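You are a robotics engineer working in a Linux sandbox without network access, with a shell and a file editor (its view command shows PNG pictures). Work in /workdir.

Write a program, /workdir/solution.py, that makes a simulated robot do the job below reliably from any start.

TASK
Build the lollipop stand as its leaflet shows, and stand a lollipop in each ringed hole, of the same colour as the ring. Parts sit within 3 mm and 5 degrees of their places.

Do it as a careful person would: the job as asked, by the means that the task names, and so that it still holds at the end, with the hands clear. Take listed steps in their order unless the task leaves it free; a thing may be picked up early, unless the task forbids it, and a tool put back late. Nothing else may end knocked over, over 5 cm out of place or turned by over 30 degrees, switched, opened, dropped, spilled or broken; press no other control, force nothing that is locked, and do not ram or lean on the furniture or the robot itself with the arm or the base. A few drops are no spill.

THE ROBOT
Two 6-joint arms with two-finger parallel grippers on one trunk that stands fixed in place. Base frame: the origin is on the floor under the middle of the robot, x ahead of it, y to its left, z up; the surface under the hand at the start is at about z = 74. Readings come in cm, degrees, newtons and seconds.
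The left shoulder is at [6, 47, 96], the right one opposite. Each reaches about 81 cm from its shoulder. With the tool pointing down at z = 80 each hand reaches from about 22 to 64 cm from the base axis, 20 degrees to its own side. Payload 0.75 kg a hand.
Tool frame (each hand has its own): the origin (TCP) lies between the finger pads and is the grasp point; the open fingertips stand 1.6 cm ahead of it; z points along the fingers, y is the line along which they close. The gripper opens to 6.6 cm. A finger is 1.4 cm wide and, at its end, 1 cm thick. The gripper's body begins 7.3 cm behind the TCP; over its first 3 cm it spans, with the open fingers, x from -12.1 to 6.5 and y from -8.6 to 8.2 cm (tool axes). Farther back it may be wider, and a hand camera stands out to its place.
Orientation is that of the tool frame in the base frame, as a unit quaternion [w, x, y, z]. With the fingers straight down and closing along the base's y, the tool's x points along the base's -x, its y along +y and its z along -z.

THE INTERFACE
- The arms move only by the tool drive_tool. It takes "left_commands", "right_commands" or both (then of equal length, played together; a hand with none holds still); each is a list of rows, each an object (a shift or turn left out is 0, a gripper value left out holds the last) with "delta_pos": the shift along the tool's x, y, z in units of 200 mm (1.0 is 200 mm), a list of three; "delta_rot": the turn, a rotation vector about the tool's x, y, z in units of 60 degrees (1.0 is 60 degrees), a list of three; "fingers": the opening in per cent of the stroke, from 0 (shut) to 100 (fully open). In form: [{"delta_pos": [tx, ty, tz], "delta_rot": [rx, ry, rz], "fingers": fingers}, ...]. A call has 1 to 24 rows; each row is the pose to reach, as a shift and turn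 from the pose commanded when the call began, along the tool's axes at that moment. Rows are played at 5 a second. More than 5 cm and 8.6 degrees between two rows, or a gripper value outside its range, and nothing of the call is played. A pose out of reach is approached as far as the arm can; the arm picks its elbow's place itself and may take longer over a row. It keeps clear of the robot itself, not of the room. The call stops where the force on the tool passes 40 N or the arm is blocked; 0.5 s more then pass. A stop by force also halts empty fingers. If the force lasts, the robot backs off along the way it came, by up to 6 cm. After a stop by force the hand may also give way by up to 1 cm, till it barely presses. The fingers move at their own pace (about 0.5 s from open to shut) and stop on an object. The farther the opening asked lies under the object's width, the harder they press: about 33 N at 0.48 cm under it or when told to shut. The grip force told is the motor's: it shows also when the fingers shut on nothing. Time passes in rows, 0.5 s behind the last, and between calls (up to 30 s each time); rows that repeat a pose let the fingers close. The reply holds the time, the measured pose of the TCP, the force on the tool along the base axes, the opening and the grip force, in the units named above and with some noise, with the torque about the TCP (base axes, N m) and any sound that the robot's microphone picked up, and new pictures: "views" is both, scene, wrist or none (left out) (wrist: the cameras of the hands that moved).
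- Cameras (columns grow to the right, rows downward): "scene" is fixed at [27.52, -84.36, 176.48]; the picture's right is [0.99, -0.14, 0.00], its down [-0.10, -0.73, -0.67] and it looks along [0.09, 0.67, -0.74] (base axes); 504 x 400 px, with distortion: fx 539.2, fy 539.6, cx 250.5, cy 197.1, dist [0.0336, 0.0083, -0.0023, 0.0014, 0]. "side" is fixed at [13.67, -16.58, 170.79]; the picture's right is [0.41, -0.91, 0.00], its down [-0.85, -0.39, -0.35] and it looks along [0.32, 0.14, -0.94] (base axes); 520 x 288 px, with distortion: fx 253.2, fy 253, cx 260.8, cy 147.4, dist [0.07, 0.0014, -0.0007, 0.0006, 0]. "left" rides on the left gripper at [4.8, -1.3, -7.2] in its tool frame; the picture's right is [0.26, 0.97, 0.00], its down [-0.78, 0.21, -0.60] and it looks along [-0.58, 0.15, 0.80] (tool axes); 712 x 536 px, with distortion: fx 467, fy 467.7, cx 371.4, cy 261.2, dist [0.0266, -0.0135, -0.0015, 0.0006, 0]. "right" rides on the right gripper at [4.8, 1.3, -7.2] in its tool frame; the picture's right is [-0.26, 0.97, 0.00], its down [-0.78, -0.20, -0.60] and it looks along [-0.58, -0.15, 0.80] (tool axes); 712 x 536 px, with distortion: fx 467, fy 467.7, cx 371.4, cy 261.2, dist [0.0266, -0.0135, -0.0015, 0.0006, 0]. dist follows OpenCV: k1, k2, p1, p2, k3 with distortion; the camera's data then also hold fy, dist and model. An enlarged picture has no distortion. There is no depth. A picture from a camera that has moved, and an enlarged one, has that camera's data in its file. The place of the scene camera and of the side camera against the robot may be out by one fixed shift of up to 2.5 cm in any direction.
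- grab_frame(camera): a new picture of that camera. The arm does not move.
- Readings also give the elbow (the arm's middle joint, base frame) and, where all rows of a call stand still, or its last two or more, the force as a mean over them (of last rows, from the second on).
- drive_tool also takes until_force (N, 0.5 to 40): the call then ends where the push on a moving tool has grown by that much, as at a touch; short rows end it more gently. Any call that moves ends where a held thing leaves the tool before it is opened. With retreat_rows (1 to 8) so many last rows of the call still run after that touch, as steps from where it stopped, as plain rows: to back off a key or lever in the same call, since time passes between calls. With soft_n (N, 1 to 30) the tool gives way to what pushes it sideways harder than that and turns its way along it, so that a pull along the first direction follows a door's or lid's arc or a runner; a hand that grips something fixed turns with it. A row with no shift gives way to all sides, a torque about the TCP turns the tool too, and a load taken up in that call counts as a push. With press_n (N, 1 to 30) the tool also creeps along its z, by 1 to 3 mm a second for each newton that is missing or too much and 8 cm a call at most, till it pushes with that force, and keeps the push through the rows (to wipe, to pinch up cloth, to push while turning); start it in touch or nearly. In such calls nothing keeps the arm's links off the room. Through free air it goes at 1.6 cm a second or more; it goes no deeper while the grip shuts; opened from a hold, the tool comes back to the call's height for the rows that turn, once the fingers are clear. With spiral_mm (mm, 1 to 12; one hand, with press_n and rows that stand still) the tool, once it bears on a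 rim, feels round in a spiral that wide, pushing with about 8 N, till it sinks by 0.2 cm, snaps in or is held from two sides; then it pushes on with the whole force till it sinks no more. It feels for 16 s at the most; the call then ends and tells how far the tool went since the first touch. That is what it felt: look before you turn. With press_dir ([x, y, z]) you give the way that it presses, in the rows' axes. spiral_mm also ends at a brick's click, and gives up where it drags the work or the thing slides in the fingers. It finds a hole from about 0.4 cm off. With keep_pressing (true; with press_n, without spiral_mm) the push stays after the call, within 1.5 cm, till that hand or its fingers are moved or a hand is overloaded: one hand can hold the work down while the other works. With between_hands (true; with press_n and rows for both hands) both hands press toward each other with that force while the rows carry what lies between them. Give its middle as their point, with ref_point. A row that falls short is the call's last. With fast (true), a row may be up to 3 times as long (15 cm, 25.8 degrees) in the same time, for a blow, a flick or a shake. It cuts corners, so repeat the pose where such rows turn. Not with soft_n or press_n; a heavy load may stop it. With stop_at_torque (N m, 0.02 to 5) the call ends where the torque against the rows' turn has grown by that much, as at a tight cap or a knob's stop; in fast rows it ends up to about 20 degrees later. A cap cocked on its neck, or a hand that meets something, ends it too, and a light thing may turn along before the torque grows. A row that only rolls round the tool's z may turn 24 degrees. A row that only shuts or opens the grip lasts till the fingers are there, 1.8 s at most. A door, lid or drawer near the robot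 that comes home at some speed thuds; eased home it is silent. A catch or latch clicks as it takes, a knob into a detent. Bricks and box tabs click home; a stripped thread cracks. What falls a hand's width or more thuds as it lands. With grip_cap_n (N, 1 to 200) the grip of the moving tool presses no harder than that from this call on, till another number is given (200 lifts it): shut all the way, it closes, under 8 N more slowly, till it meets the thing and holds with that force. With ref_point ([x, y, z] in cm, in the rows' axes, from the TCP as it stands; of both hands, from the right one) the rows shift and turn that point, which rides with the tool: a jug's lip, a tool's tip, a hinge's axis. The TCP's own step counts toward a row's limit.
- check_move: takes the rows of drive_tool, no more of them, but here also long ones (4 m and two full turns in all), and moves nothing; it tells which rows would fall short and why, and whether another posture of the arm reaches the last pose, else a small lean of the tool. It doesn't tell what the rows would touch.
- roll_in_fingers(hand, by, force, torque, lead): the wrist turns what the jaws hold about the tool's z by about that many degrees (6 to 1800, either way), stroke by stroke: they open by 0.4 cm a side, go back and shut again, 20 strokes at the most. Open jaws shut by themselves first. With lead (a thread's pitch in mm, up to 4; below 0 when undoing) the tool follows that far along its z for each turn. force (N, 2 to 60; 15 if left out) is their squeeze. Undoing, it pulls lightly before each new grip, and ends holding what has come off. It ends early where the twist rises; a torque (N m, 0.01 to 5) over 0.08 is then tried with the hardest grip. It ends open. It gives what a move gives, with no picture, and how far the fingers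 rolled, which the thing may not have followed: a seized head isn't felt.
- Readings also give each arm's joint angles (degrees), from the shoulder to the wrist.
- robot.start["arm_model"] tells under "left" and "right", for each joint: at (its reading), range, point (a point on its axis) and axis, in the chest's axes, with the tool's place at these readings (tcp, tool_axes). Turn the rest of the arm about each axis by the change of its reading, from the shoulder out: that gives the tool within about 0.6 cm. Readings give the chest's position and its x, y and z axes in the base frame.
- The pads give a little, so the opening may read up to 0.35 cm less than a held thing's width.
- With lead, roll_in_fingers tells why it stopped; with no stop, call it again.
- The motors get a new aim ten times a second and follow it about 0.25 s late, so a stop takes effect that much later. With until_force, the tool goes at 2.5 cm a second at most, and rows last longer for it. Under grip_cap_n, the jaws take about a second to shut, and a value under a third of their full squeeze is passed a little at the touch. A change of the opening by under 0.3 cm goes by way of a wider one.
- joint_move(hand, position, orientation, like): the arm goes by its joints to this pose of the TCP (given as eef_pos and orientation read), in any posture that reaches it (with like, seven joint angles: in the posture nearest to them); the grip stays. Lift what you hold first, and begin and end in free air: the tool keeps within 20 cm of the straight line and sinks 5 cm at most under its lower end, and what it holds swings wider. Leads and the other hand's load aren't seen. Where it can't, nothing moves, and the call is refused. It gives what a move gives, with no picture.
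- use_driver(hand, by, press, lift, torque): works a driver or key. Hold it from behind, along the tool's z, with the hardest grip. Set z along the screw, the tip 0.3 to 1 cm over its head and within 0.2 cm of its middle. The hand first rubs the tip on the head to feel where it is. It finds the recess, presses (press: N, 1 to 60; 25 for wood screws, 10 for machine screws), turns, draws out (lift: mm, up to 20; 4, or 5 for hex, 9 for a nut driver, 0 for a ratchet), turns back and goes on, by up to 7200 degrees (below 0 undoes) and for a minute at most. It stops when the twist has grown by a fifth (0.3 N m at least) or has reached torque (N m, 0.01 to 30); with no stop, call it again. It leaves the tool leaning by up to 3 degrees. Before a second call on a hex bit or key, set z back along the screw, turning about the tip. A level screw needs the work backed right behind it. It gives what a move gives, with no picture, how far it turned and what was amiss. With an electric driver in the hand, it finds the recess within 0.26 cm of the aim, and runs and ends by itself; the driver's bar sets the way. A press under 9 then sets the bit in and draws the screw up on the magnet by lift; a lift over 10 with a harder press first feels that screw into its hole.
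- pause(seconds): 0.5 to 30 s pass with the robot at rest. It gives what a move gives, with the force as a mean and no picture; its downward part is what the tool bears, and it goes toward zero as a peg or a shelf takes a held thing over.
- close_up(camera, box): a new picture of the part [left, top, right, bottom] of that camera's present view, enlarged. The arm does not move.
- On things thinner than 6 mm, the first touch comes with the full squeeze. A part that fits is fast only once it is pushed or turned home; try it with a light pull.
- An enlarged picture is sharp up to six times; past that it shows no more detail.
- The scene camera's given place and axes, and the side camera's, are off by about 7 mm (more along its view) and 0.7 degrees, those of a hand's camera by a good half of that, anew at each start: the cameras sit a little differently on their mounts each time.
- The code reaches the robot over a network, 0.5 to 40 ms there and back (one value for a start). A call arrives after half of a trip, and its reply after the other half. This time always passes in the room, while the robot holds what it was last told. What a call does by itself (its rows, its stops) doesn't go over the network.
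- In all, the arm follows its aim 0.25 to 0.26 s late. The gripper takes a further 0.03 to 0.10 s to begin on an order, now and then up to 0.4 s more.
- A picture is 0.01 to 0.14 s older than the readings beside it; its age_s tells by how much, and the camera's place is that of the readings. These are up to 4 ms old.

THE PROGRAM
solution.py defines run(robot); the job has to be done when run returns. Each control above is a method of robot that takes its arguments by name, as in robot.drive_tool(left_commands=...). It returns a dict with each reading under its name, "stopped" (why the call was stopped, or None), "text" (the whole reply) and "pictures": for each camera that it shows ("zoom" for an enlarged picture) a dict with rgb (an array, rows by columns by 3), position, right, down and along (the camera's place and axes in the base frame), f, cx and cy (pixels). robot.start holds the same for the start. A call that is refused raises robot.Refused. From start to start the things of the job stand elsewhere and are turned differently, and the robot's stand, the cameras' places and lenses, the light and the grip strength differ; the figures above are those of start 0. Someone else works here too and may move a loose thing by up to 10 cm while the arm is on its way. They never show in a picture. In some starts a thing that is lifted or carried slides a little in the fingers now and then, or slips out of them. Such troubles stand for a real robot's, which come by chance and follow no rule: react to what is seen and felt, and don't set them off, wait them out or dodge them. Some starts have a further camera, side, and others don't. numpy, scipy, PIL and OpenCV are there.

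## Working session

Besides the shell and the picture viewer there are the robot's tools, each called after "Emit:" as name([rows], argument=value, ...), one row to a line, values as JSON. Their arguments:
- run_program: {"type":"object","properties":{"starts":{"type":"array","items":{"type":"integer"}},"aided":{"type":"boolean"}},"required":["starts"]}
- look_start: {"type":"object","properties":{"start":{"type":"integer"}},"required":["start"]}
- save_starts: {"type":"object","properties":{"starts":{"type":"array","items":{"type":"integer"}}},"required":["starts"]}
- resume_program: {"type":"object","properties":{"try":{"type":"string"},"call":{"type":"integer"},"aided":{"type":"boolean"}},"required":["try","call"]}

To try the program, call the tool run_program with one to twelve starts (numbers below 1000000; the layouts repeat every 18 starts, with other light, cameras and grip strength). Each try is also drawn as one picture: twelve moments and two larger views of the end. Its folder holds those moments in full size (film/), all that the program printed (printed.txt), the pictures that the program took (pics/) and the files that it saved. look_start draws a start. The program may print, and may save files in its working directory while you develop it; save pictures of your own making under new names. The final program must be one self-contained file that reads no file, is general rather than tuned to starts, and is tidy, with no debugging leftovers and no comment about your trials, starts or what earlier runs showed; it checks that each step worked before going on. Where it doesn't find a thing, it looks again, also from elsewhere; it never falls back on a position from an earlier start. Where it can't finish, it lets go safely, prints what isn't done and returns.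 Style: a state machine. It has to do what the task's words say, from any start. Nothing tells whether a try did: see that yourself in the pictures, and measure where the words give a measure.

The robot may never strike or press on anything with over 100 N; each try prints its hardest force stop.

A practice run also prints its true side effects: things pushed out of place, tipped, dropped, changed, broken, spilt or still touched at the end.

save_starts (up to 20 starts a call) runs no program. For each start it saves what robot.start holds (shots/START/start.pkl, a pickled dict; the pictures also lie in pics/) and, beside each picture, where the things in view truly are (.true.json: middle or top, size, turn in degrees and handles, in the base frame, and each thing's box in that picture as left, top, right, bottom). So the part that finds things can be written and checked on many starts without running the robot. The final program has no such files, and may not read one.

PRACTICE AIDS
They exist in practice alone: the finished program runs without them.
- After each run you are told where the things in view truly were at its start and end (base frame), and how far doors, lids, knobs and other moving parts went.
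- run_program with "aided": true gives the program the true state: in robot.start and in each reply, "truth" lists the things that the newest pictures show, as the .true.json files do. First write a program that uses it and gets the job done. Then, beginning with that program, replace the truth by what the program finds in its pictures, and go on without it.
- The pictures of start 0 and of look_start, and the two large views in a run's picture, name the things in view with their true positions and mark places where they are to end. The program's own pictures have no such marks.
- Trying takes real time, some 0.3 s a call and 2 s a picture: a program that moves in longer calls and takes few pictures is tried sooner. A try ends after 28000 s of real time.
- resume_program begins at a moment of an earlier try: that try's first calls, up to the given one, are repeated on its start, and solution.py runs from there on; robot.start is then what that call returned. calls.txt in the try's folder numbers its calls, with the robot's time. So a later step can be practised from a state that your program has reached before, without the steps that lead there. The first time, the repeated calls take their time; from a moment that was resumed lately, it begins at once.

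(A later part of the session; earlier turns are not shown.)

```bash
cd /workdir; cat src/k_job.py
```

```text
# ---------------------------------------------------------------- the job

MOST_EFFORT, MOST_LOOKS, MOST_TRIES, MOST_LEAN = 60, 3, 4, 2.6
SLIDING = (0, 0, 1), (0.3, 0.3, 0)  # how far the stand may have turned and slid on the table
SURVEY = ((-13, 5), (-13, 18), (-12, 32), (1, 34), (12, 34), (22, 30), (11, 18), (12, 5))


def spread_out(postures, costs, count, taken):
    """Picks postures that are at ease and differ as much as they can, in a short order."""
    scale = np.array([25, 15, 20, 50, 25, 90])
    chosen = []
    for _ in range(count):
        distance = np.min([norm((postures - q) / scale) for q in [taken, *chosen]], 0)
        chosen.append(postures[np.argmax(distance - costs)])
    ordered = [taken]
    while chosen:
        ordered.append(chosen.pop(np.argmin([np.abs(q - ordered[-1]).max() for q in chosen])))
    return ordered[1:]


class Job:
    """The state machine: each state is a method that returns the next one, or raises a Setback."""

    def __init__(self, robot):
        self.arms = [Arm(robot, 'right'), Arm(robot, 'left')]
        self.arms[1].other, self.arms[0].other = self.arms
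        self.bench = Bench(self.arms)
        self.base = self.bench.base
        self.chance = np.random.default_rng(0)
        self.is_calibrated = False
        self.views, self.looks, self.leans = [], 0, []
        self.move, self.aim, self.before, self.postures, self.tries = None, None, None, [], 0

    def work(self, state):
        """Runs the states. It gives up after too many moves and setbacks without a further seat filled."""
        effort, most_filled = 0, 0
        while state and effort < MOST_EFFORT:
            try:
                state = state()
            except Setback as setback:
                print(f'Setback: {setback}.')
                state = self.recover
            effort += (state == self.choose) + 3 * (state == self.recover)
            if state == self.choose and self.bench.filled() > most_filled:
                effort, most_filled = 0, self.bench.filled()
        self.finish()

    # -- getting about and looking

    def obstacles(self, arm):
        """What the arm must keep clear of. Until the table is mapped, it counts as covered with tall things."""
        solids = [arm.other.solid()]
        if self.base.pose is None:
            return solids + [ROBOT_BODY, table_top(16), block(WORLD, (50, 120), (-100, 100), (0, TABLE + 30))]
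        if self.bench.table is None:
            solids += [block(self.base.pose, (14, 60), (-100, 100), (-3, 26)), table_top(14.5)]
        return solids + self.bench.solids()

    def park(self, arm):
        goal = arm.chain.joints(pose(tool_axes(0, 30, 0), (38, arm.side * 50, TABLE + 32)))
        goal[3:] = 0, 60, np.clip(arm.read[5], -120, 120)
        if np.abs(goal - arm.read)[:3].max() > 8:
            arm.travel(goal, self.obstacles(arm))

    def sight_postures(self, arm, target, distances, leans, rolls=(0, 180), steepest=50):
        poses = np.concatenate([arm.viewpoints(target, d, leans, rolls) for d in distances])
        slant = angle_between((poses @ arm.camera)[:, :3, 3] - target, UP)
        q, strain, room = arm.rate(poses, self.obstacles(arm) + [table_top(14.5)])
        good = (room > 2) & (slant < steepest)
        return q[good], strain[good], slant[good]

    def look_at(self, arm, target, slant=0, points=None):
        """A view of a target from about this far off the vertical, showing as many of the points as it can."""
        q, strain, slants = self.sight_postures(arm, target, (34, 40, 46), np.arange(-15, 76, 10))
        if not len(q):
            return None
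        costs = strain + np.abs(slants - slant) / 25 + np.abs(q - arm.read).max(1) / 120
        if points is not None:
            costs += 5 * (1 - arm.share_shown(arm.chain.tool(q), points, self.bench.things()))
        arm.travel(q[np.argmin(costs)], self.obstacles(arm), FULL_GAP, look=True)
        return arm.view()

    def look_around(self, arm):
        """Looks at each part of the table on the arm's side; each further round goes to other viewpoints."""
        for x, y in SURVEY:
            target = apply(self.base.pose, (x, arm.side * y, -Base.size[2]))
            around = target + [(0, 0, 0), (5, 0, 0), (-5, 0, 0), (0, 5, 0), (0, -5, 0)]
            if np.min(sum(view.shows(around, 45) for view in self.views)) < 3 + 2 * self.looks:
                aside = self.chance.uniform(-4, 4, 3) * [1, 1, 0] * bool(self.looks)
                self.views += filter(None, [self.look_at(arm, target + aside, 15 * self.looks)])

    def look_at_stand(self, arm):
        """Two views of the stand, which bring its place up to date. If the base's rings are covered, its rim tells."""
        bench, base = self.bench, self.base
        boards = [board for board in (base, bench.shelf) if not bench.is_loose(board)]
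        points = np.vstack([board.landmarks() for board in boards])
        targets = apply(base.pose, [(-2, -3, 7), (-2, 3, 7)])
        views = [view for target, slant in zip(targets, (45, 25)) if (view := self.look_at(arm, target, slant, points))]
        known, covariance = base.pose, doubt(0.01, 0.01) + doubt(*SLIDING)

        def fit_near(guess):
            bench.move_stand(base, guess)
            return fit_outline(bench.bare_outline(base, base.pose), views, base.pose, covariance, (20, 12, 8, 4, 3))

        finds = (fit.pose for view in views if (fit := find_board(base, view, known[2, 3])))
        fit = next(filter(base.is_seen, map(fit_near, itertools.chain([known], finds))), None) or fit_near(known)
        if fit.matched('rim') <= 20 or fit.share('rim') <= 0.4:
            raise Setback('the base is not where it was')
        bench.move_stand(base, fit.pose)
        return views

    def close_views(self):
        """Views of the part to be taken, from near its grip and with the tool turned as for the grip."""
        arm, part = self.move.arm, self.move.part
        shifts = np.stack(grid((0, -3, 3, 6), (0, -2.5, 2.5, -5, 5), (-APPROACH, -8, -11)), -1)
        poses = part.pose @ inv(self.move.held) @ pose(p=shifts)
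        q, strain, room = arm.rate(poses, self.obstacles(arm), FULL_GAP)
        strays, sizes = pose(p=np.stack(grid((-0.8, 0.8), (-0.8, 0.8), [0]), -1)), np.zeros(len(poses))
        for i in np.flatnonzero(room > 1):
            eye = (inv(part.pose) @ poses[i] @ arm.camera)[:3, 3]
            points = np.vstack([edge.points for edge in part.outline(eye)])
            shown = arm.pictures(poses[i] @ strays, apply(part.pose, points))
            flat = np.float32(points @ turn_onto(UP, unit(eye)))[shown.any(0), :2]
            sizes[i] = shown.mean() * math.sqrt(cv2.contourArea(cv2.convexHull(flat))) if len(flat) else 0
        if not sizes.any():
            arm.travel(arm.joints(poses[0]), self.obstacles(arm), self.move.hold.opening, look=True)
            yield arm.view()
            return
        merits = np.where(sizes > 0, sizes / sizes.max() - 0.02 * norm(shifts) - 0.1 * np.minimum(strain, 5), -np.inf)
        for _ in range(MOST_LOOKS):
            best = np.argmax(merits)
            arm.travel(q[best], self.obstacles(arm), FULL_GAP, look=True)
            yield arm.view()
            merits -= 0.5 * (norm(shifts - shifts[best]) < 4)

    # -- states: getting to know the table

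    def find_base(self):
        def views():
            yield from (arm.view() for arm in self.arms)
            for x, y in ((45, 0), (45, -20), (45, 20), (32, 0), (58, 0)):
                arm = self.arms[y > 0]
                self.park(arm.other)
                yield self.look_at(arm, np.array([x, y, TABLE]), self.chance.uniform(0, 30))
        for view in filter(None, views()):
            fit = find_board(self.base, view, TABLE + Base.size[2])
            if fit:
                self.base.pose = levelled(fit.pose)
                return self.calibrate_arms
        raise Setback('the base is not to be seen')

    def calibrate_arms(self):
        """Each camera views the base from many postures, which tells how far its arm's readings are out."""
        self.views, sightings = [], []
        for arm in self.arms:
            self.park(arm.other)
            middle = apply(self.base.pose, (-1.5, 0, 0))
            q, strain, _ = self.sight_postures(arm, middle, (24, 30), np.arange(-10, 71, 10), range(-135, 181, 45), 40)
            for goal in spread_out(q, 0.7 * strain, 8, arm.read) if len(q) else ():
                arm.travel(goal, self.obstacles(arm), look=True)
                view = arm.view()
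                self.views.append(view)
                fit = find_board(self.base, view, self.base.pose[2, 3])
                if fit:
                    sightings.append((view, Fit(view.local(fit.pose), fit.information, fit.counts)))
            if sum(view.arm == arm.name for view, _ in sightings) < 4:
                raise Setback(f'the {arm.name} camera has too few views of the base')
            self.base.pose, misfits = calibrate(self.arms, sightings, self.base.pose)
            dev_print(arm.name, misfits, arm.errors, self.base.pose[:3, 3], heading(self.base.pose[:3, 0]))
            if np.median(misfits) > 3:
                raise Setback(f'the views of the {arm.name} camera disagree')
            for view in self.views:
                viewer = self.arms[view.arm == 'left']
                view.at = viewer.chain.tool(view.joints) @ viewer.camera
            self.look_around(arm)
        self.is_calibrated = True
        return self.find_parts

    def survey(self):
        for arm in self.arms:
            self.park(arm.other)
            if not self.views:
                self.views = self.look_at_stand(arm)
                self.bench.check_seats(self.views)
            self.look_around(arm)
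        return self.find_parts

    def find_parts(self):
        self.bench.find_parts(self.views)
        self.looks += 1
        if self.bench.missing() and self.looks < MOST_LOOKS:
            return self.survey
        self.views, self.looks = [], 0
        return self.choose

    # -- states: moving one part

    def choose(self):
        self.move, self.postures, self.tries = None, [], 0
        if self.bench.filled() == len(self.bench.seats):
            return self.inspect
        move = self.bench.next_move()
        if not move < NO_MOVE:
            raise Setback('no part that is next in turn can be reached')
        self.move = move
        return self.approach

    def approach(self):
        """Takes a close look at the part and brings the open fingers before it."""
        move = self.move
        arm, part, hinge = move.arm, move.part, pose(p=move.part.pose[:3, 3])
        self.park(arm.other)
        covariance = doubt((0.7, 0.7, 8), (0.4, 0.4, 0.1), inv(part.pose) @ hinge)
        fits = (part.refit([view], part.pose, covariance, hinge) for view in self.close_views())
        fit = next(filter(part.is_located, fits), None)
        if fit:
            part.pose, tool = fit.pose, fit.pose @ inv(move.held)
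            if not np.isfinite(arm.access(tool[None], self.bench.solids(), move.hold.opening, -0.15)[0]):
                return self.choose
            arm.travel(arm.joints(tool @ shift(z=-APPROACH)), self.obstacles(arm), move.hold.opening, look=True)
            self.before = arm.view()
            last = fit_outline(part.outline, [self.before], part.pose, doubt(1, 0.15), (12, 8, 5, 4))
            if last.matched() > 0.4 * fit.share() * last.seen() - 6:
                return getattr(self, move.action)
        if self.bench.is_loose(part):
            part.pose = None
        raise Setback(f'the {part.name} is not where it was')

    def close_in(self):
        arm, tool = self.move.arm, self.move.part.pose @ inv(self.move.held)
        for _ in range(3):
            if not arm.arrive(tool, -2.5 * tool[:3, 2]) or norm(arm.tool[:3, 3] - tool[:3, 3]) < 0.2:
                break
        dev_print('     miss', arm.tool[:3, 3] - tool[:3, 3], 'F', DEV['last'][arm.name + '_wrist_force'])
        return tool

    def nudge(self):
        """Rolls a lollipop away from what it lies against."""
        arm, part, sweep = self.move.arm, self.move.part, self.move.sweep
        tool = self.close_in()
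        arm.glide(shift(z=max(arm.tool[2, 3] - tool[2, 3], 0)) @ tool @ shift(y=sweep))
        dev_print('     swept', inv(tool)[:3] @ arm.tool[:, 3], 'F', DEV['last'][arm.name + '_wrist_force'])
        part.pose = part.rolled(tool[:3, 1] * (sweep - math.copysign(0.5, sweep)))
        part.sink(self.bench.things(part))
        arm.slide(shift(z=LIFT) @ arm.tool)
        return self.choose

    def straighten(self):
        """Pushes the sign from its lean until its tab lies along one side of the slot, where friction holds it."""
        move = self.move
        arm, tool = move.arm, move.part.pose @ inv(move.held)
        arm.slide(tool)
        for share in (0.2, 1):
            arm.arrive(tool @ shift(y=share * move.sweep), -0.7 * move.sweep * tool[:3, 1])
            dev_print('     miss', (inv(tool @ shift(y=share * move.sweep)) @ arm.tool)[:3, 3], move.sweep)
        move.part.pose = move.goal
        arm.slide(tool)
        arm.slide(tool @ shift(z=-APPROACH))
        return self.choose

    def grasp(self):
        move = self.move
        arm, part = move.arm, move.part
        part.pose = start = part.eased()
        tool = self.close_in()
        arm.set_gap(0)
        dev_print('     gap', arm.gap)
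        if not move.hold.is_filled(arm.gap):
            raise Setback(f'the fingers missed the {part.name}')
        part.pose = None
        self.carry_as(part.settled(move.held, move.hold))
        arm.slide(shift(z=LIFT) @ arm.tool, look=bool(move.seat))
        self.check_grip()
        if move.seat:
            view, is_from_holder = arm.view(), isinstance(part, (Post, Sign)) and abs(start[2, 2]) > 0.9
            if is_from_holder and has_holder_risen(self.before, view, start[:3, 3]):
                arm.load = NO_LOAD
                arm.slide(tool)
                raise Setback(f'the {part.name} is jammed in its holder')
            self.measure_held(view, (2, 4, 2), (0.3, 0.1, 0.3))
        return self.carry

    def check_grip(self):
        if not self.move.hold.is_filled(self.move.arm.gap):
            raise Setback(f'the {self.move.part.name} has slipped out of the fingers')

    def carry_as(self, held):
        spheres = self.move.part.spheres()
        self.move.held = self.aim = held
        self.move.arm.load = np.column_stack([apply(held, spheres[:, :3]), spheres[:, 3]])

    def fit_held(self, views, turn, slide):
        """Finds the held part in the tool frame; it may have turned and slid between the fingers by about so much."""
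        arm, part, held = self.move.arm, self.move.part, self.move.held
        views = [view.in_frame(arm.tool) for view in views]
        self.check_grip()
        fit = part.refit(views, held, doubt(turn, slide, inv(held) @ shift(z=PAD)), pose(rx(-90), PAD * UP))
        if fit.matched() < 0.25 * fit.seen() - 3:
            raise Setback(f'the {part.name} is not in the hand as it was')
        return fit

    def measure_held(self, view, turn, slide):
        fit = self.fit_held([view], turn, slide)
        self.carry_as(fit.pose)
        return fit

    def carry(self):
        move = self.move
        arm, tool = move.arm, shift(z=2.5 + move.part.depth * bool(move.seat)) @ move.goal @ inv(move.held)
        if move.seat and isinstance(move.part, Lollipop):
            tool = shift(z=-1) @ tool @ shift(z=-2)
        arm.travel(arm.joints(tool), self.obstacles(arm))
        self.check_grip()
        return self.line_up if move.seat else self.lay_down

    def lay_down(self):
        move = self.move
        move.arm.arrive(shift(z=0.1) @ move.goal @ inv(move.held), 2 * UP)
        self.check_grip()
        self.bench.within_reach.add(move.part)
        return self.release

    def line_up(self):
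        """Measures where the part and its seat are, and holds it over the seat."""
        move = self.move
        self.tries += 1
        if self.tries > MOST_TRIES:
            raise Setback(f'the {move.part.name} does not go into its seat')
        if isinstance(move.part, Lollipop):
            self.sight_tip()
        else:
            move.arm.arrive(shift(z=move.part.depth + 1.0) @ move.goal @ inv(move.held), 1.5 * UP, look=True)
            self.measure_held(move.arm.view(), (1, 4, 1), (0.3, 0.05, 0.3))
            self.postures = self.postures or self.lookouts()
            self.aim = self.fit_held(self.watch(2), 2, 0.3).pose
        for _ in range(5):
            move.arm.arrive(shift(z=move.part.depth + 0.6) @ move.goal @ inv(self.aim), 1.5 * UP)
            dev_note(self, 'hover')
            if norm(self.offsets()[:, :2]).max() < 0.12:
                break
        return self.insert

    def sight_tip(self):
        """Measures a lollipop and its hole by the hand's own camera, with the tip showing against the ring."""
        move = self.move
        arm, part = move.arm, move.part

        def from_hole(tool):
            eye, mouth = (tool @ arm.camera)[:3, 3], move.seat.entries()[0]
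            ray = apply(tool @ move.held, -part.length * UP) - eye
            return eye + ray * (mouth[2] - eye[2]) / ray[2] - mouth

        for _ in range(4):
            tool = shift(z=part.depth + 1.5) @ move.goal @ inv(move.held)
            beside = 0.9 * unit(tool[:3, 1] * [1, 1, 0]) * np.sign(arm.camera[1, 3])
            arm.arrive(pose(p=beside - from_hole(tool)) @ tool, 1.5 * UP, look=True)
            view = arm.view()
            fit = self.measure_held(view, (2, 4, 2), (0.3, 0.05, 0.3))
            self.anchor(view, True)
            dev_print('     tip at', from_hole(arm.tool), 'beside', beside, 'pitch %.1f' % pitch(-move.held[:3, 2]), move.held[:3, 3])
            is_tip_seen = part.is_located(fit) and fit.matched('tip') >= 3 and fit.share('tip') > 0.6
            if is_tip_seen and norm(from_hole(arm.tool) - beside) < 0.3:
                return
        raise Setback(f'the tip of the {part.name} is not to be seen')

    def lookouts(self):
        """Two postures from which the free hand's camera sees the seat and the held part from different sides."""
        move = self.move
        arm, watcher, board = move.arm, move.arm.other, move.seat.board
        mouths = move.seat.entries()
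        target = mouths.mean(0) + UP
        poses = np.concatenate([watcher.viewpoints(target, d, np.arange(-30, 91, 10), range(-135, 181, 45))
                                for d in (21, 27, 34)])
        eyes = (poses @ watcher.camera)[:, :3, 3]
        slant = angle_between(eyes - target, UP)
        poses, eyes, slant = (values[(slant > 25) & (slant < 72)] for values in (poses, eyes, slant))
        tool = move.goal @ inv(move.held)
        sweep = [arm.solid(arm.joints(T)) for T in (tool, tool @ shift(z=-APPROACH))]
        q, strain, room = watcher.rate(poses, self.obstacles(watcher) + sweep)
        good = room > 3
        q, poses, eyes, costs = q[good], poses[good], eyes[good], strain[good] + ((slant[good] - 52) / 25) ** 2
        if not len(q):
            raise Setback(f'the {watcher.name} camera has no view of the seat')
        blockers = [Cloud(*arm.spheres(arm.read, load=NO_LOAD)), *self.bench.things(board)]
        outline = apply(arm.tool, arm.load[:, :3])
        outline = outline[norm(outline - arm.tool[:3, 3]) > 2.5]
        held = move.part.solids(arm.tool @ move.held)
        sights = (mouths + 0.5 * UP, blockers, 3), (board.landmarks(), blockers + held, 5), (outline, blockers, 3)
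        for points, solids, weight in sights:
            costs += weight * (1 - watcher.share_shown(poses, points, solids))
        costs += (norm(eyes - target) / 30) ** 2
        apart = angle_between((eyes - target)[:, None], eyes - target)
        pairs = costs[:, None] + costs + (np.maximum(45 - apart, 0) / 15) ** 2 + cdist(q, q, 'chebyshev') / 200
        return list(q[list(np.unravel_index(np.argmin(pairs), pairs.shape))])

    def watch(self, count):
        """Takes views from so many of the lookouts, the nearest first, and yields each at once."""
        watcher = self.move.arm.other
        for i, q in enumerate(sorted(self.postures, key=lambda q: np.abs(q - watcher.read).max())[:count]):
            if np.abs(q - watcher.read).max() > 4:
                watcher.travel(q, self.obstacles(watcher), FULL_GAP, look=True)
            yield self.anchor(watcher.view(), i == 0)

    def anchor(self, view, may_have_slid):
        """Sets a view right by the seat's board, after bringing the stand's place up to date if it may have slid."""
        board = self.move.seat.board
        covariance = doubt(0.15, 0.08) + may_have_slid * doubt(*SLIDING)
        outline = self.bench.bare_outline(board, board.pose)
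        fit = fit_outline(outline, [view], board.pose, covariance, (24, 14, 8, 4, 3), 1.2)
        if fit.matched(*board.rings) < 18:
            raise Setback(f'the {board.name} is not where it was')
        if may_have_slid:
            self.move.goal = self.bench.move_stand(board, fit.pose) @ self.move.goal
        view.at = board.pose @ inv(fit.pose) @ view.at
        return view

    def offsets(self):
        return self.move.seat.offsets(self.move.arm.tool @ self.aim, self.move.goal)

    def insert(self):
        """Lowers the part into its seat, with a light push and a wiggle where it catches."""
        move = self.move
        arm, part, tool, mouth = move.arm, move.part, move.goal @ inv(self.aim), move.seat.entries().mean(0)
        arm.arrive(shift(z=part.depth - 0.4) @ tool, 1.5 * UP, learn=0)
        dev_note(self, 'entry')
        arm.bear(shift(z=part.depth / 3 + part.drop) @ tool, np.zeros((2, 3)), mouth)
        dev_note(self, 'half')
        for down, sideways in part.pushes:
            wiggle = rz(np.arange(0, 720 * bool(sideways), 60))[:, :, 0] * sideways
            arm.bear(shift(z=part.drop) @ tool, np.vstack([wiggle, np.zeros((2, 3))]) - down * UP, mouth)
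            dev_note(self, f'push {down}')
            if self.offsets()[:, 2].max() < 0.1 + 2 * part.drop:
                break
        arm.bear(arm.tool, np.zeros((2, 3)), mouth)
        if self.offsets()[:, 2].max() < 0.8 and self.is_seen_in():
            return self.release
        arm.slide(shift(z=part.depth + 1.5 - self.offsets()[:, 2].min()) @ arm.tool)
        return self.line_up

    def is_seen_in(self):
        """Whether the free hand's camera, if it watches, shows the held part down in its seat."""
        move, views = self.move, list(self.watch(1))
        fit = self.bench.sight(move.seat, move.part, move.arm.tool @ self.aim, views)
        return not views or self.bench.is_home(move.seat, move.part, fit, 0.8)

    def release(self):
        move = self.move
        arm = move.arm
        move.part.pose, arm.load = move.goal, NO_LOAD
        arm.set_gap(move.hold.release)
        tool = arm.tool
        arm.glide(tool @ shift(z=-2))
        arm.slide(tool @ shift(z=-APPROACH), look=bool(move.seat))
        return self.check if move.seat else self.choose

    def check(self):
        move = self.move
        move.seat.part, views = move.part, [move.arm.view()]
        views += self.watch(1)
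        with contextlib.suppress(Setback):
            self.anchor(views[0], False)
        fit = self.bench.sight(move.seat, move.part, move.part.pose, views)
        if not self.bench.is_home(move.seat, move.part, fit):
            raise Setback(f'the {move.part.name} is not in its seat')
        return self.choose

    # -- states: putting things right, and ending

    def recover(self):
        """Gets the hands clear after a setback. A part that is still held is carried on; else all is found anew."""
        move = self.move
        if not self.is_calibrated:
            return self.find_base
        if move and len(move.arm.load) and move.hold.is_filled(move.arm.gap):
            self.back_off(move.arm, shift(z=3) @ move.arm.tool)
            return self.regain
        if move:
            self.move, move.arm.load = None, NO_LOAD
            self.bench.failures.append(move)
            move.arm.set_gap(move.hold.opening)
            self.back_off(move.arm, move.arm.tool @ shift(z=-3))
        self.views = []
        return self.survey

    def back_off(self, arm, tool):
        if np.isfinite(arm.strain(arm.chain.joints(tool))) and tool[2, 3] < TABLE + 30:
            arm.slide(tool)

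    def regain(self):
        """Finds the stand and the held part anew. After too many tries the part is laid down, to be taken afresh."""
        move, bench = self.move, self.bench
        self.tries += 1
        if self.tries <= MOST_TRIES:
            self.look_at_stand(move.arm.other)
            self.measure_held(move.arm.view(), (2, 8, 2), (0.6, 0.05, 0.6))
        self.park(move.arm.other)
        take, onward = Take(move.arm, move.part, move.hold, move.held[None], np.zeros(1)), NO_MOVE
        is_usable = self.tries <= MOST_TRIES and np.isfinite(move.part.grip_cost(take.helds)[0])
        if move.seat and (is_usable or move.part.resting is None):
            onward, self.tries = bench.setting(take, move.seat, bench.solids()), self.tries % MOST_TRIES
        if not onward < NO_MOVE and move.part.resting is not None:
            bench.failures.append(move)
            onward = bench.laying(take, *bench.spots(move.part))
        if not onward < NO_MOVE:
            onward = bench.letting_go(move)
        if not onward < NO_MOVE:
            raise Setback(f'there is no place for the {move.part.name}')
        self.move, self.aim, self.postures = onward, onward.held, []
        return self.carry

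    def inspect(self):
        self.views = []
        for arm in self.arms:
            self.park(arm.other)
            self.views += self.look_at_stand(arm)
        self.bench.check_seats(self.views)
        if self.bench.filled() < len(self.bench.seats):
            return self.survey
        self.leans.append(self.bench.lean(self.views))
        dev_print('     lean', self.leans)
        if abs(self.leans[-1]) < min(MOST_LEAN, 1.9 + 0.15 * len(self.leans)) or len(self.leans) > 2 * MOST_TRIES:
            return None
        move = self.bench.straightening(self.leans[-1] + 0.3 * np.sum(np.sign(self.leans)))
        self.move = move if move < NO_MOVE else None
        return self.move and self.approach

    def finish(self):
        """Lets go of what is still held, takes the hands clear and tells what is not done."""
        for arm in self.arms:
            with contextlib.suppress(Setback):
                if len(arm.load):
                    move = self.bench.letting_go(self.move)
                    if move < NO_MOVE:
                        arm.travel(arm.joints(move.goal @ inv(move.held)), self.obstacles(arm))
                    arm.load = NO_LOAD
                if self.move and self.move.arm is arm:
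                    arm.set_gap(min(arm.gap + 1.1, FULL_GAP))
                    self.back_off(arm, arm.tool @ shift(z=-APPROACH))
                self.park(arm)
        empty = [seat.name for seat in self.bench.seats if seat.part is None]
        print('Not in place: ' + ', '.join(empty) + '.' if empty else 'The stand is built and filled.')
        if self.leans and abs(self.leans[-1]) >= MOST_LEAN:
            print(f'The sign still leans by {abs(self.leans[-1]):.0f} degrees.')


def run(robot):
    job = Job(robot)
    job.work(job.find_base)
```

```bash
cd /workdir; cat src/e_parts.py
```

```text
# ---------------------------------------------------------------- the parts

TABLE = 74.0
RING_RADIUS = 1.35
FULL_GAP = 6.6
PAD = 0.65  # how far the middle of the finger pads lies ahead of the tool's origin
SPINS = pose(rz(np.arange(0, 360, 10)))


def rod_edges(name, cue, eye, radius, low, high, count, ends):
    """The silhouette of a rod along z: its two sides and the named ends."""
    axes = rz(heading(eye))
    spread = math.degrees(math.acos(min(radius / max(norm(eye[:2]), 1e-6), 1)))
    edges, count = [], math.ceil(count * min(1.3 * norm(unit(eye)[:2]), 1))
    for side in (-1, 1):
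        outward = axes @ rz(side * spread)[:, 0]
        edges.append(line_edge(name, cue, radius * outward + low * UP, radius * outward + high * UP, outward, count))
    for z, sense in ((low, -1), (high, 1)):
        if z in ends:
            span = (spread, 360 - spread) if (eye[2] - z) * sense > 0 else (-spread, spread)
            edges.append(arc_edge(ends[z], cue, z * UP, radius, round(4 + 12 * radius), axes, span))
            edges[-1].outward = edges[-1].outward + sense * UP
    return edges


def passes_rod(eye, points, radius, low, high):
    """Whether the lines of sight to the points go through a rod along z."""
    rays = points - eye
    limits = np.sort((np.array([low, high]) - eye[2]) / (rays[:, 2:] + 1e-9), 1)
    nearest = -rays[:, :2] @ eye[:2] / (np.sum(rays[:, :2] ** 2, 1) + 1e-9)
    return norm(eye[:2] + rays[:, :2] * np.clip(nearest, *limits.T)[:, None]) < radius


def pitch(direction):
    """How far a direction in the tool frame is turned from the fingers toward the side that the camera looks at."""
    return np.degrees(np.arctan2(-direction[..., 0], direction[..., 2]))


@dataclass
class Hold:
    """A way to hold a part."""
    points: list  # where the pads may take it
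    width: float
    opening: float
    cost: float = 0.0
    skew: float = 3.5  # how far the closing line may be from square
    depth: float = PAD  # how far ahead of the tool's origin the point lies
    banks: tuple = (0,)  # how the closing line may slope
    for_seat: bool = True
    across: tuple = (1, 0, 0)  # the closing line on a part with flat faces

    @property
    def release(self):
        return self.width + 1.1

    def is_filled(self, gap):
        return max(self.width - 0.6, 0.08) < gap < self.width + 0.4


class Part:
    """A thing on the table: where it is, how it looks, the room that it takes and how it is held.

    `turns` leave it the same, and `resting` is how it lies on a level. It goes into its seat by `depth`,
    of which it may slide the last `drop` by itself. With `telling` outline points in view, it should be seen.
    """
    blocks, holds, turns, depth, drop, resting, telling = (), (), np.eye(4)[None], 0.0, 0.0, None, 100
    pushes = ((1, 0), (2, 1.5), (5, 2))  # downward and wiggling forces with which it is coaxed home
    ends, nudging = (), Hold([], 0.0, 0.0)  # where it may be nudged, and with what opening

    def __init__(self, name):
        self.name, self.pose = name, None

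    def skew(self, closing, hold):
        """How far a closing line, given in the part's frame, is from square to its faces."""
        return 90 - np.abs(90 - angle_between(closing, hold.across))

    def grips(self, at, hold):
        """Its poses in the tool frame for all the ways to take it by a hold. Flat faces are taken squarely."""
        at = at if isinstance(self, Rod) else levelled(at)
        level_axis = at[:3, np.argmin(np.abs(at[2, :2]))]
        azimuth, lean, bank = grid(heading(level_axis) + np.arange(0, 360, 10), np.arange(-72, 73, 4), hold.banks)
        R = np.swapaxes(tool_axes(azimuth, lean, 180) @ rx(bank), 1, 2) @ at[:3, :3]
        R = R[self.skew(R[:, 1], hold) < hold.skew]
        return np.concatenate([pose(R, hold.depth * UP - R @ point) for point in np.array(hold.points)])

    def eased(self):
        """The pose into which the fingers are to push it as they shut, so that it comes away freely."""
        return self.pose

    def settled(self, helds, hold):
        """Its poses in the tool frame once the fingers have shut on it."""
        return helds

    def nudges(self):
        """The ways to push it aside as it lies: the fingertips' start, heading and sweep, and where it gets to."""
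        for end, slant, sweep in itertools.product(self.ends, (0, 25, -25), (3.5, 5.5, 8)):
            end, inward = apply(self.pose, end), -self.pose[:3, :3] @ end
            if abs(unit(inward)[2]) < 0.3:
                way, travel = rz(heading(inward) + slant)[:, 0], sweep - 0.7
                turn = rz(-slant * travel / (2 * norm(inward)))
                goal = pose(turn, end + travel * way - turn @ end) @ self.pose
                yield end - 1.8 * way - UP, heading(way), sweep, goal

    def refit(self, views, guess, covariance, hinge):
        """Fits the part near a guess; it may have swung about the z axis of a hinge."""
        swings = range(-18, 19, 6)
        fits = [fit_outline(self.outline, views, guess, covariance, (16, 10, 6, 4, 3), start=start)
                for start in hinge @ pose(rz(swings)) @ inv(hinge) @ guess]
        return fits[np.argmax([fit.matched() - 0.15 * abs(swing) for fit, swing in zip(fits, swings)])]

    def is_located(self, fit):
        """Whether a fit tells its pose well enough to take it."""
        return self.is_seen(fit)

    def is_standing(self):
        return self.pose is not None and self.pose[2, 2] > 0.9

    def solids(self, at=None):
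        return [block(self.pose if at is None else at, *sizes) for sizes in self.blocks]

    def spheres(self):
        """Spheres (x, y, z, radius) that stand for the part while it is carried."""
        rows = []
        for *spans, radius in self.blocks:
            size = max(radius, 0.7)
            inset = size - radius
            steps = [np.linspace(a + inset, b - inset, math.ceil((b - a) / 2.5) + 1) if b - a > 2 * inset
                     else [(a + b) / 2] for a, b in spans]
            rows += [(*point, size) for point in itertools.product(*steps)]
        return np.array(rows)


class Board(Part):
    """A drilled board; its frame lies in the middle of the top, x toward the back, y to the left."""
    size, rings, holes = (), {}, ()

    def __init__(self, name):
        super().__init__(name)
        x, y = self.size[0] / 2, self.size[1] / 2
        self.blocks = (((-x, x), (-y, y), (-self.size[2], 0), 0.0),)
        self.edges = [arc_edge(colour, colour, np.r_[xy, 0], RING_RADIUS, 36) for colour, xy in self.rings.items()]
        self.edges += self.rim(0)

    def rim(self, z):
        x, y, edges = self.size[0] / 2, self.size[1] / 2, []
        for s in (-1, 1):
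            edges.append(line_edge('rim', 'light', (s * x, -y, z), (s * x, y, z), (s, 0, 0), 40))
            edges.append(line_edge('rim', 'light', (-x, s * y, z), (x, s * y, z), (0, s, 0), round(4 * x)))
        return edges

    def outline(self, eye):
        return self.edges

    def landmarks(self):
        return apply(self.pose, np.vstack([edge.points[::12] for edge in self.edges]))

    def is_seen(self, fit):
        return (fit.matched(*self.rings) > 40 and fit.share(*self.rings) > 0.5
                and fit.matched('rim') > 20 and fit.share('rim') > 0.4)


class Base(Board):
    size = (12.0, 22.0, 2.6)
    rings = {'orange': (-3.7, -7.5), 'green': (-3.7, -2.5), 'yellow': (-3.7, 2.5), 'red': (-3.7, 7.5)}
    holes = ((3.5, 8.6), (3.5, -8.6))


class Shelf(Board):
    size = (4.8, 20.4, 1.8)
    rings = {'pink': (-0.8, -5.0), 'blue': (-0.8, 0.0), 'purple': (-0.8, 5.0)}
    holes = ((0.0, 8.6), (0.0, -8.6))
    slot = (1.5, 0.0)
    depth, resting, ends = 1.5, shift(z=1.8), ((0, 10.2, -0.9), (0, -10.2, -0.9))
    holds = [Hold([(0, y, -0.55) for y in (0, -2.5, 2.5, -5, 5)], 4.8, opening, cost)
             for opening, cost in ((6.4, 0), (5.5, 1.5))]
    holds += [Hold([(0, y, -0.9) for y in ys], 4.8, 5.8, cost, depth=1.1, for_seat=False)
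              for ys, cost in (((0, -3, 3, -6, 6), 2), ((-7.5, 7.5, -9, 9), 4))]

    def outline(self, eye):
        z = -self.size[2]
        if eye[2] > z / 2:
            return self.edges
        return self.rim(z) + [arc_edge('hole', 'light', np.r_[xy, z], -0.55, 16) for xy in self.holes]

    def is_seen(self, fit):
        return super().is_seen(fit) or fit.matched('hole') > 10 and fit.share('rim') > 0.5

    def refit(self, views, guess, covariance, hinge):
        """Its underside does not tell one end from the other, so it may prove to be the other way round."""
        fit, turned = (Part.refit(self, views, at, covariance, hinge) for at in (guess, guess @ pose(rz(180))))
        return turned if turned.matched(*self.rings) > fit.matched(*self.rings) + 20 else fit

    def grip_cost(self, held):
        return (norm(held[:, :3, 3] - PAD * UP) / 3.5) ** 2 + (pitch(-held[:, :3, 2]) / 50) ** 2


class Rod(Part):
    """A part that is round about its z axis."""
    turns, telling = SPINS, 50

    def skew(self, closing, hold):
        return np.abs(90 - angle_between(closing, UP))


class Post(Rod):
    """A rod with a pin at each end; its frame lies in its middle, z along it."""
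    radius, half, pin_radius, pin = 1.0, 3.5, 0.5, 1.5
    blocks = (((0, 0), (0, 0), (-2.8, 2.8), 1.05), ((0, 0), (0, 0), (-4.6, 4.6), 0.5))
    depth, resting, turns = 1.5, pose(ry(90), UP), np.concatenate([SPINS, SPINS @ pose(rx(180))])
    ends = ((0, 0, 5), (0, 0, -5))
    holds = [Hold([(0, 0, 2.0), (0, 0, -2.0)], 2.0, opening, cost) for opening, cost in ((3.7, 0), (2.7, 1.5))]
    holds += [Hold([(0, 0, z) for z in (0, 2.5, -2.5)], 2.0, 3.0, 2.5, depth=1.15, banks=(0, -12, 12), for_seat=False),
              Hold([(0, 0, 4.4), (0, 0, -4.4)], 1.0, 1.9, 4, depth=1.2, banks=(0, -12, 12, -24, 24), for_seat=False)]

    def grip_cost(self, held):
        return ((pitch(held[:, :3, 3] - PAD * UP) - 20) / 70) ** 2

    def outline(self, eye):
        end = self.half + self.pin - 0.05
        body = rod_edges('body', 'wood', eye, self.radius, -self.half, self.half, 24,
                         {-self.half: 'shoulder', self.half: 'shoulder'})
        pins = rod_edges('pin', 'wood', eye, self.pin_radius, self.half, end, 6, {end: 'pin'})
        pins += rod_edges('pin', 'wood', eye, self.pin_radius, -end, -self.half, 6, {-end: 'pin'})
        return ([edge.without(passes_rod(eye, edge.points, self.pin_radius + 0.1, -end, end)) for edge in body]
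                + [edge.without(passes_rod(eye, edge.points, self.radius + 0.1, -self.half, self.half))
                   for edge in pins])

    def is_seen(self, fit):
        return fit.matched() > 20 and fit.share() > 0.45


class Sign(Part):
    """A printed panel with a tab below; its frame lies in the middle of the panel's lower edge, x toward the back."""
    half_width, height, half_tab, tab, half_thickness = 7.0, 10.6, 3.0, 1.7, 0.15
    blocks = (((0, 0), (-6.9, 6.9), (0.1, 10.5), 0.15), ((0, 0), (-2.9, 2.9), (-1.6, 0), 0.15))
    depth, drop, pushes = 1.45, 0.2, ((0, 0), (1, 1), (3, 1.5))
    holds = [Hold([(0, y, 8.6) for y in (0, -2.5, 2.5, -5, 5)], 0.3, 4.5),
             Hold([(0, 0, -1.1)], 6.0, FULL_GAP, depth=1.3, for_seat=False, across=(0, 1, 0))]
    straddle = Hold([(0, y, 10.0) for y in (0, -2.5, 2.5)], 0.3, 5.0)
    pivot = shift(z=depth / 2 - tab)  # about which it rocks in a slot

    def eased(self):
        """Lifted as it leans, its tab would jam in the slot."""
        return levelled(self.pose @ self.pivot) @ inv(self.pivot) if self.is_standing() else self.pose

    def grip_cost(self, held):
        return ((pitch(-held[:, :3, 2]) - 20) / 70) ** 2 + (apply(inv(held), [PAD * UP])[:, 0, 1] / 4) ** 2

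    def outline(self, eye):
        w, h, t, d = self.half_width, self.height, self.half_tab, -self.tab
        lines = [('top', (-w, h), (w, h), (0, 1), 40), ('tab', (-t, d), (t, d), (0, -1), 18)]
        for s in (-1, 1):
            lines += [('side', (s * w, 0), (s * w, h), (s, 0), 30), ('foot', (s * t, 0), (s * w, 0), (0, -1), 12),
                      ('tab', (s * t, d), (s * t, 0), (s, 0), 5)]
        edges = []
        for name, a, b, outward, count in lines:
            facing = (eye[1:] - a) @ outward > 0
            x = self.half_thickness * np.sign(eye[0]) * (-1 if facing else 1)
            edges.append(line_edge(name, 'print', (x, *a), (x, *b), (x, *outward), count))
        return edges

    def is_seen(self, fit):
        return fit.matched() > 40 and fit.share('top', 'side', 'foot') > 0.4


class Lollipop(Rod):
    """Its frame lies in the middle of the head, z pointing away from the stick."""
    radius, stick_radius, neck, length = 1.36, 0.19, 2.6, 7.5
    blocks = (((0, 0), (0, 0), (0, 0), 1.35), ((0, 0), (0, 0), (-7.3, -2), 0.25))
    depth, drop, resting, pushes = 1.45, 0.3, pose(ry(-81.2), 1.35 * UP), ((0, 0), (0, 1))
    holds = [Hold([(0, 0, 0)], 2.64, 4.3, 0, 42), Hold([(0, 0, 0)], 2.64, 3.3, 1.5, 42),
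             Hold([(0, 0, 0)], 2.64, 3.3, 2.5, 50, 0.9, (0, -12, 12), False),
             Hold([(0, 0, z) for z in (-3.3, -4.4, -5.5)], 0.38, 1.4, 2.5, 4, 1.1, (0, -8, 8, -16, 16), False),
             Hold([(0, 0, z) for z in (-3.8, -5.2)], 0.38, 2.6, 4, 46, 1.1, (0, -10, 10), False)]
    nudging = Hold([], 2.64, 3.0)

    def __init__(self, colour):
        super().__init__(colour + ' lollipop')
        self.colour = colour

    def grip_cost(self, held):
        """The hand's own camera has to see the tip, between the fingers and past the head."""
        angle, skew = pitch(-held[:, :3, 2]), np.abs(held[:, 1, 2])
        return np.where((angle > 58) & (angle < 100) & (skew < 0.2), ((angle - 74) / 16) ** 2 + (skew / 0.15) ** 2, np.inf)

    def settled(self, helds, hold):
        """Pads that shut on the stick turn it square."""
        if hold.width > 1:
            return helds
        along = unit(helds[..., :3, 2] * [1, 0, 1])
        across = np.broadcast_to((0, 1, 0), along.shape)
        point = inv(helds)[..., 2, :] @ (0, 0, hold.depth, 1)
        R = np.stack([np.cross(across, along), across, along], -1)
        return pose(R, hold.depth * UP - along * point[..., None])

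    def rolled(self, way):
        """Its pose after its head is pushed along the table; the tip trails."""
        stick = -self.length * self.pose[:3, 2]
        return pose(rz(heading(stick - way) - heading(stick)) @ self.pose[:3, :3], self.pose[:3, 3] + way)

    def nudges(self):
        """The open fingertips straddle the head and roll it."""
        for azimuth, sweep in itertools.product(range(0, 360, 15), (1.5, 2.3, 3.5)):
            yield self.pose[:3, 3], azimuth, sweep, self.rolled((sweep - 0.5) * rz(azimuth)[:, 0])

    def sink(self, solids):
        """Lets the stick of a lying lollipop come down until it meets the table or one of the solids."""
        head, stick = self.pose[:3, 3], -self.pose[:3, 2]
        for angle in np.arange(angle_between(stick, -UP), 45, -0.5):
            lower = pose(rz(heading(stick)) @ ry(-angle), head)
            points = apply(lower, np.outer(np.linspace(-2, -self.length, 20), UP))
            if points[-1, 2] < TABLE + self.stick_radius or clearance(points, 0, solids) <= 0:
                break
            self.pose = lower

    def head_outline(self, eye):
        share = min(self.radius ** 2 / (eye @ eye), 0.9)
        return [arc_edge('head', self.colour, eye * share, self.radius * math.sqrt(1 - share), 48,
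                         turn_onto(UP, unit(eye)))]

    def outline(self, eye):
        head = self.head_outline(eye)[0]
        stick = rod_edges('stick', 'plain', eye, self.stick_radius, -self.length, -self.neck - 0.2, 20,
                          {-self.length: 'tip'})
        return [head.without(head.points[:, 2] < -0.8 * self.radius),
                *(edge.without(self.is_covered(eye, edge.points)) for edge in stick)]

    def is_covered(self, eye, points):
        """Whether the head or the wrapper's neck lies on the lines of sight to the points."""
        behind_head = norm(np.cross(unit(points - eye), eye)) < self.radius + 0.05
        return behind_head | passes_rod(eye, points, 0.5, -self.neck, -1)

    def stick_evidence(self, views, head, directions, margin):
        """How well the pictures show a coloured neck, and a stick, that go from the head in each direction."""
        steps = np.r_[1.8, 2.2, np.linspace(3.0, 7.0, 9), [self.length] * 3]
        beyond = np.r_[np.zeros(12), margin, 2 * margin]
        weights = np.array([[1, 1] + [0] * 12, [0, 0] + [1] * 9 + [2, -2, -1]]).T
        total, count = np.array([0.5, 0]), np.array([1, 3])
        for view in views:
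            eye = view.at[:3, 3]
            points = head + directions[:, None] * steps[:, None]
            across = unit(np.cross(directions, head - eye))[:, None]
            points += np.cross(unit(points - eye), across) * beyond[:, None]
            (middle, seen), *sides = (view.colours_at(points + k * margin * across) for k in (0, -1, 1))
            evidence = np.clip(np.minimum(*(stands_out(middle, side, 'plain') for side, _ in sides)), 0, 1)
            evidence[:, :2] = likeness(*hue_saturation(middle[:, :2]), self.colour)
            seen &= norm(np.cross(unit(points - eye), head - eye)) > self.radius + 0.1
            total = total + (evidence * seen) @ weights
            count = count + seen @ np.maximum(weights, 0)
        return (total / count).T

    def refit(self, views, guess, covariance, hinge):
        """Fits the head, then the stick. On the table the stick keeps its slope, which one view does not tell."""
        asides = np.stack(grid((0, -1.3, 1.3), (0, -1.3, 1.3), [0]), -1) @ views[0].at[:3, :3].T
        fits = (fit_outline(self.head_outline, views, guess, covariance, (28, 16, 9, 5, 3), start=start)
                for start in pose(p=asides) @ guess)
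        fit = max(fits, key=Fit.matched)
        if self.is_standing():
            return fit
        head, stick, play = fit.pose[:3, 3], -guess[:3, 2], 8 if self.pose is None else 0
        across = unit(np.cross(hinge[:3, 2], stick))
        swing, sway = grid(np.arange(-36, 36.1, 0.75), np.arange(-play, play + 0.1, 0.5))
        directions = (rz(swing) @ ry(sway))[..., 0] @ np.array([stick, across, np.cross(stick, across)])
        scores = self.stick_evidence(views, head, directions, 0.33)[1] - (swing / 120) ** 2 - (sway / 25) ** 2
        guess = pose(turn_onto(stick, directions[np.argmax(scores)]) @ guess[:3, :3], head)
        covariance = doubt((0.1 + play / 4, 0.1 + play / 4, 2), 0.04, pose(guess[:3, :3].T @ hinge[:3, :3]))
        whole = fit_outline(self.outline, views, guess, covariance, (5, 4, 3))
        return whole if self.is_located(whole) else fit

    def is_seen(self, fit, least_share=0.45):
        return fit.matched('head') > 12 and max(fit.share('head'), fit.share('stick')) > least_share

    def is_located(self, fit):
        return self.is_seen(fit) and (self.is_standing() or fit.matched('stick') >= 12)
```

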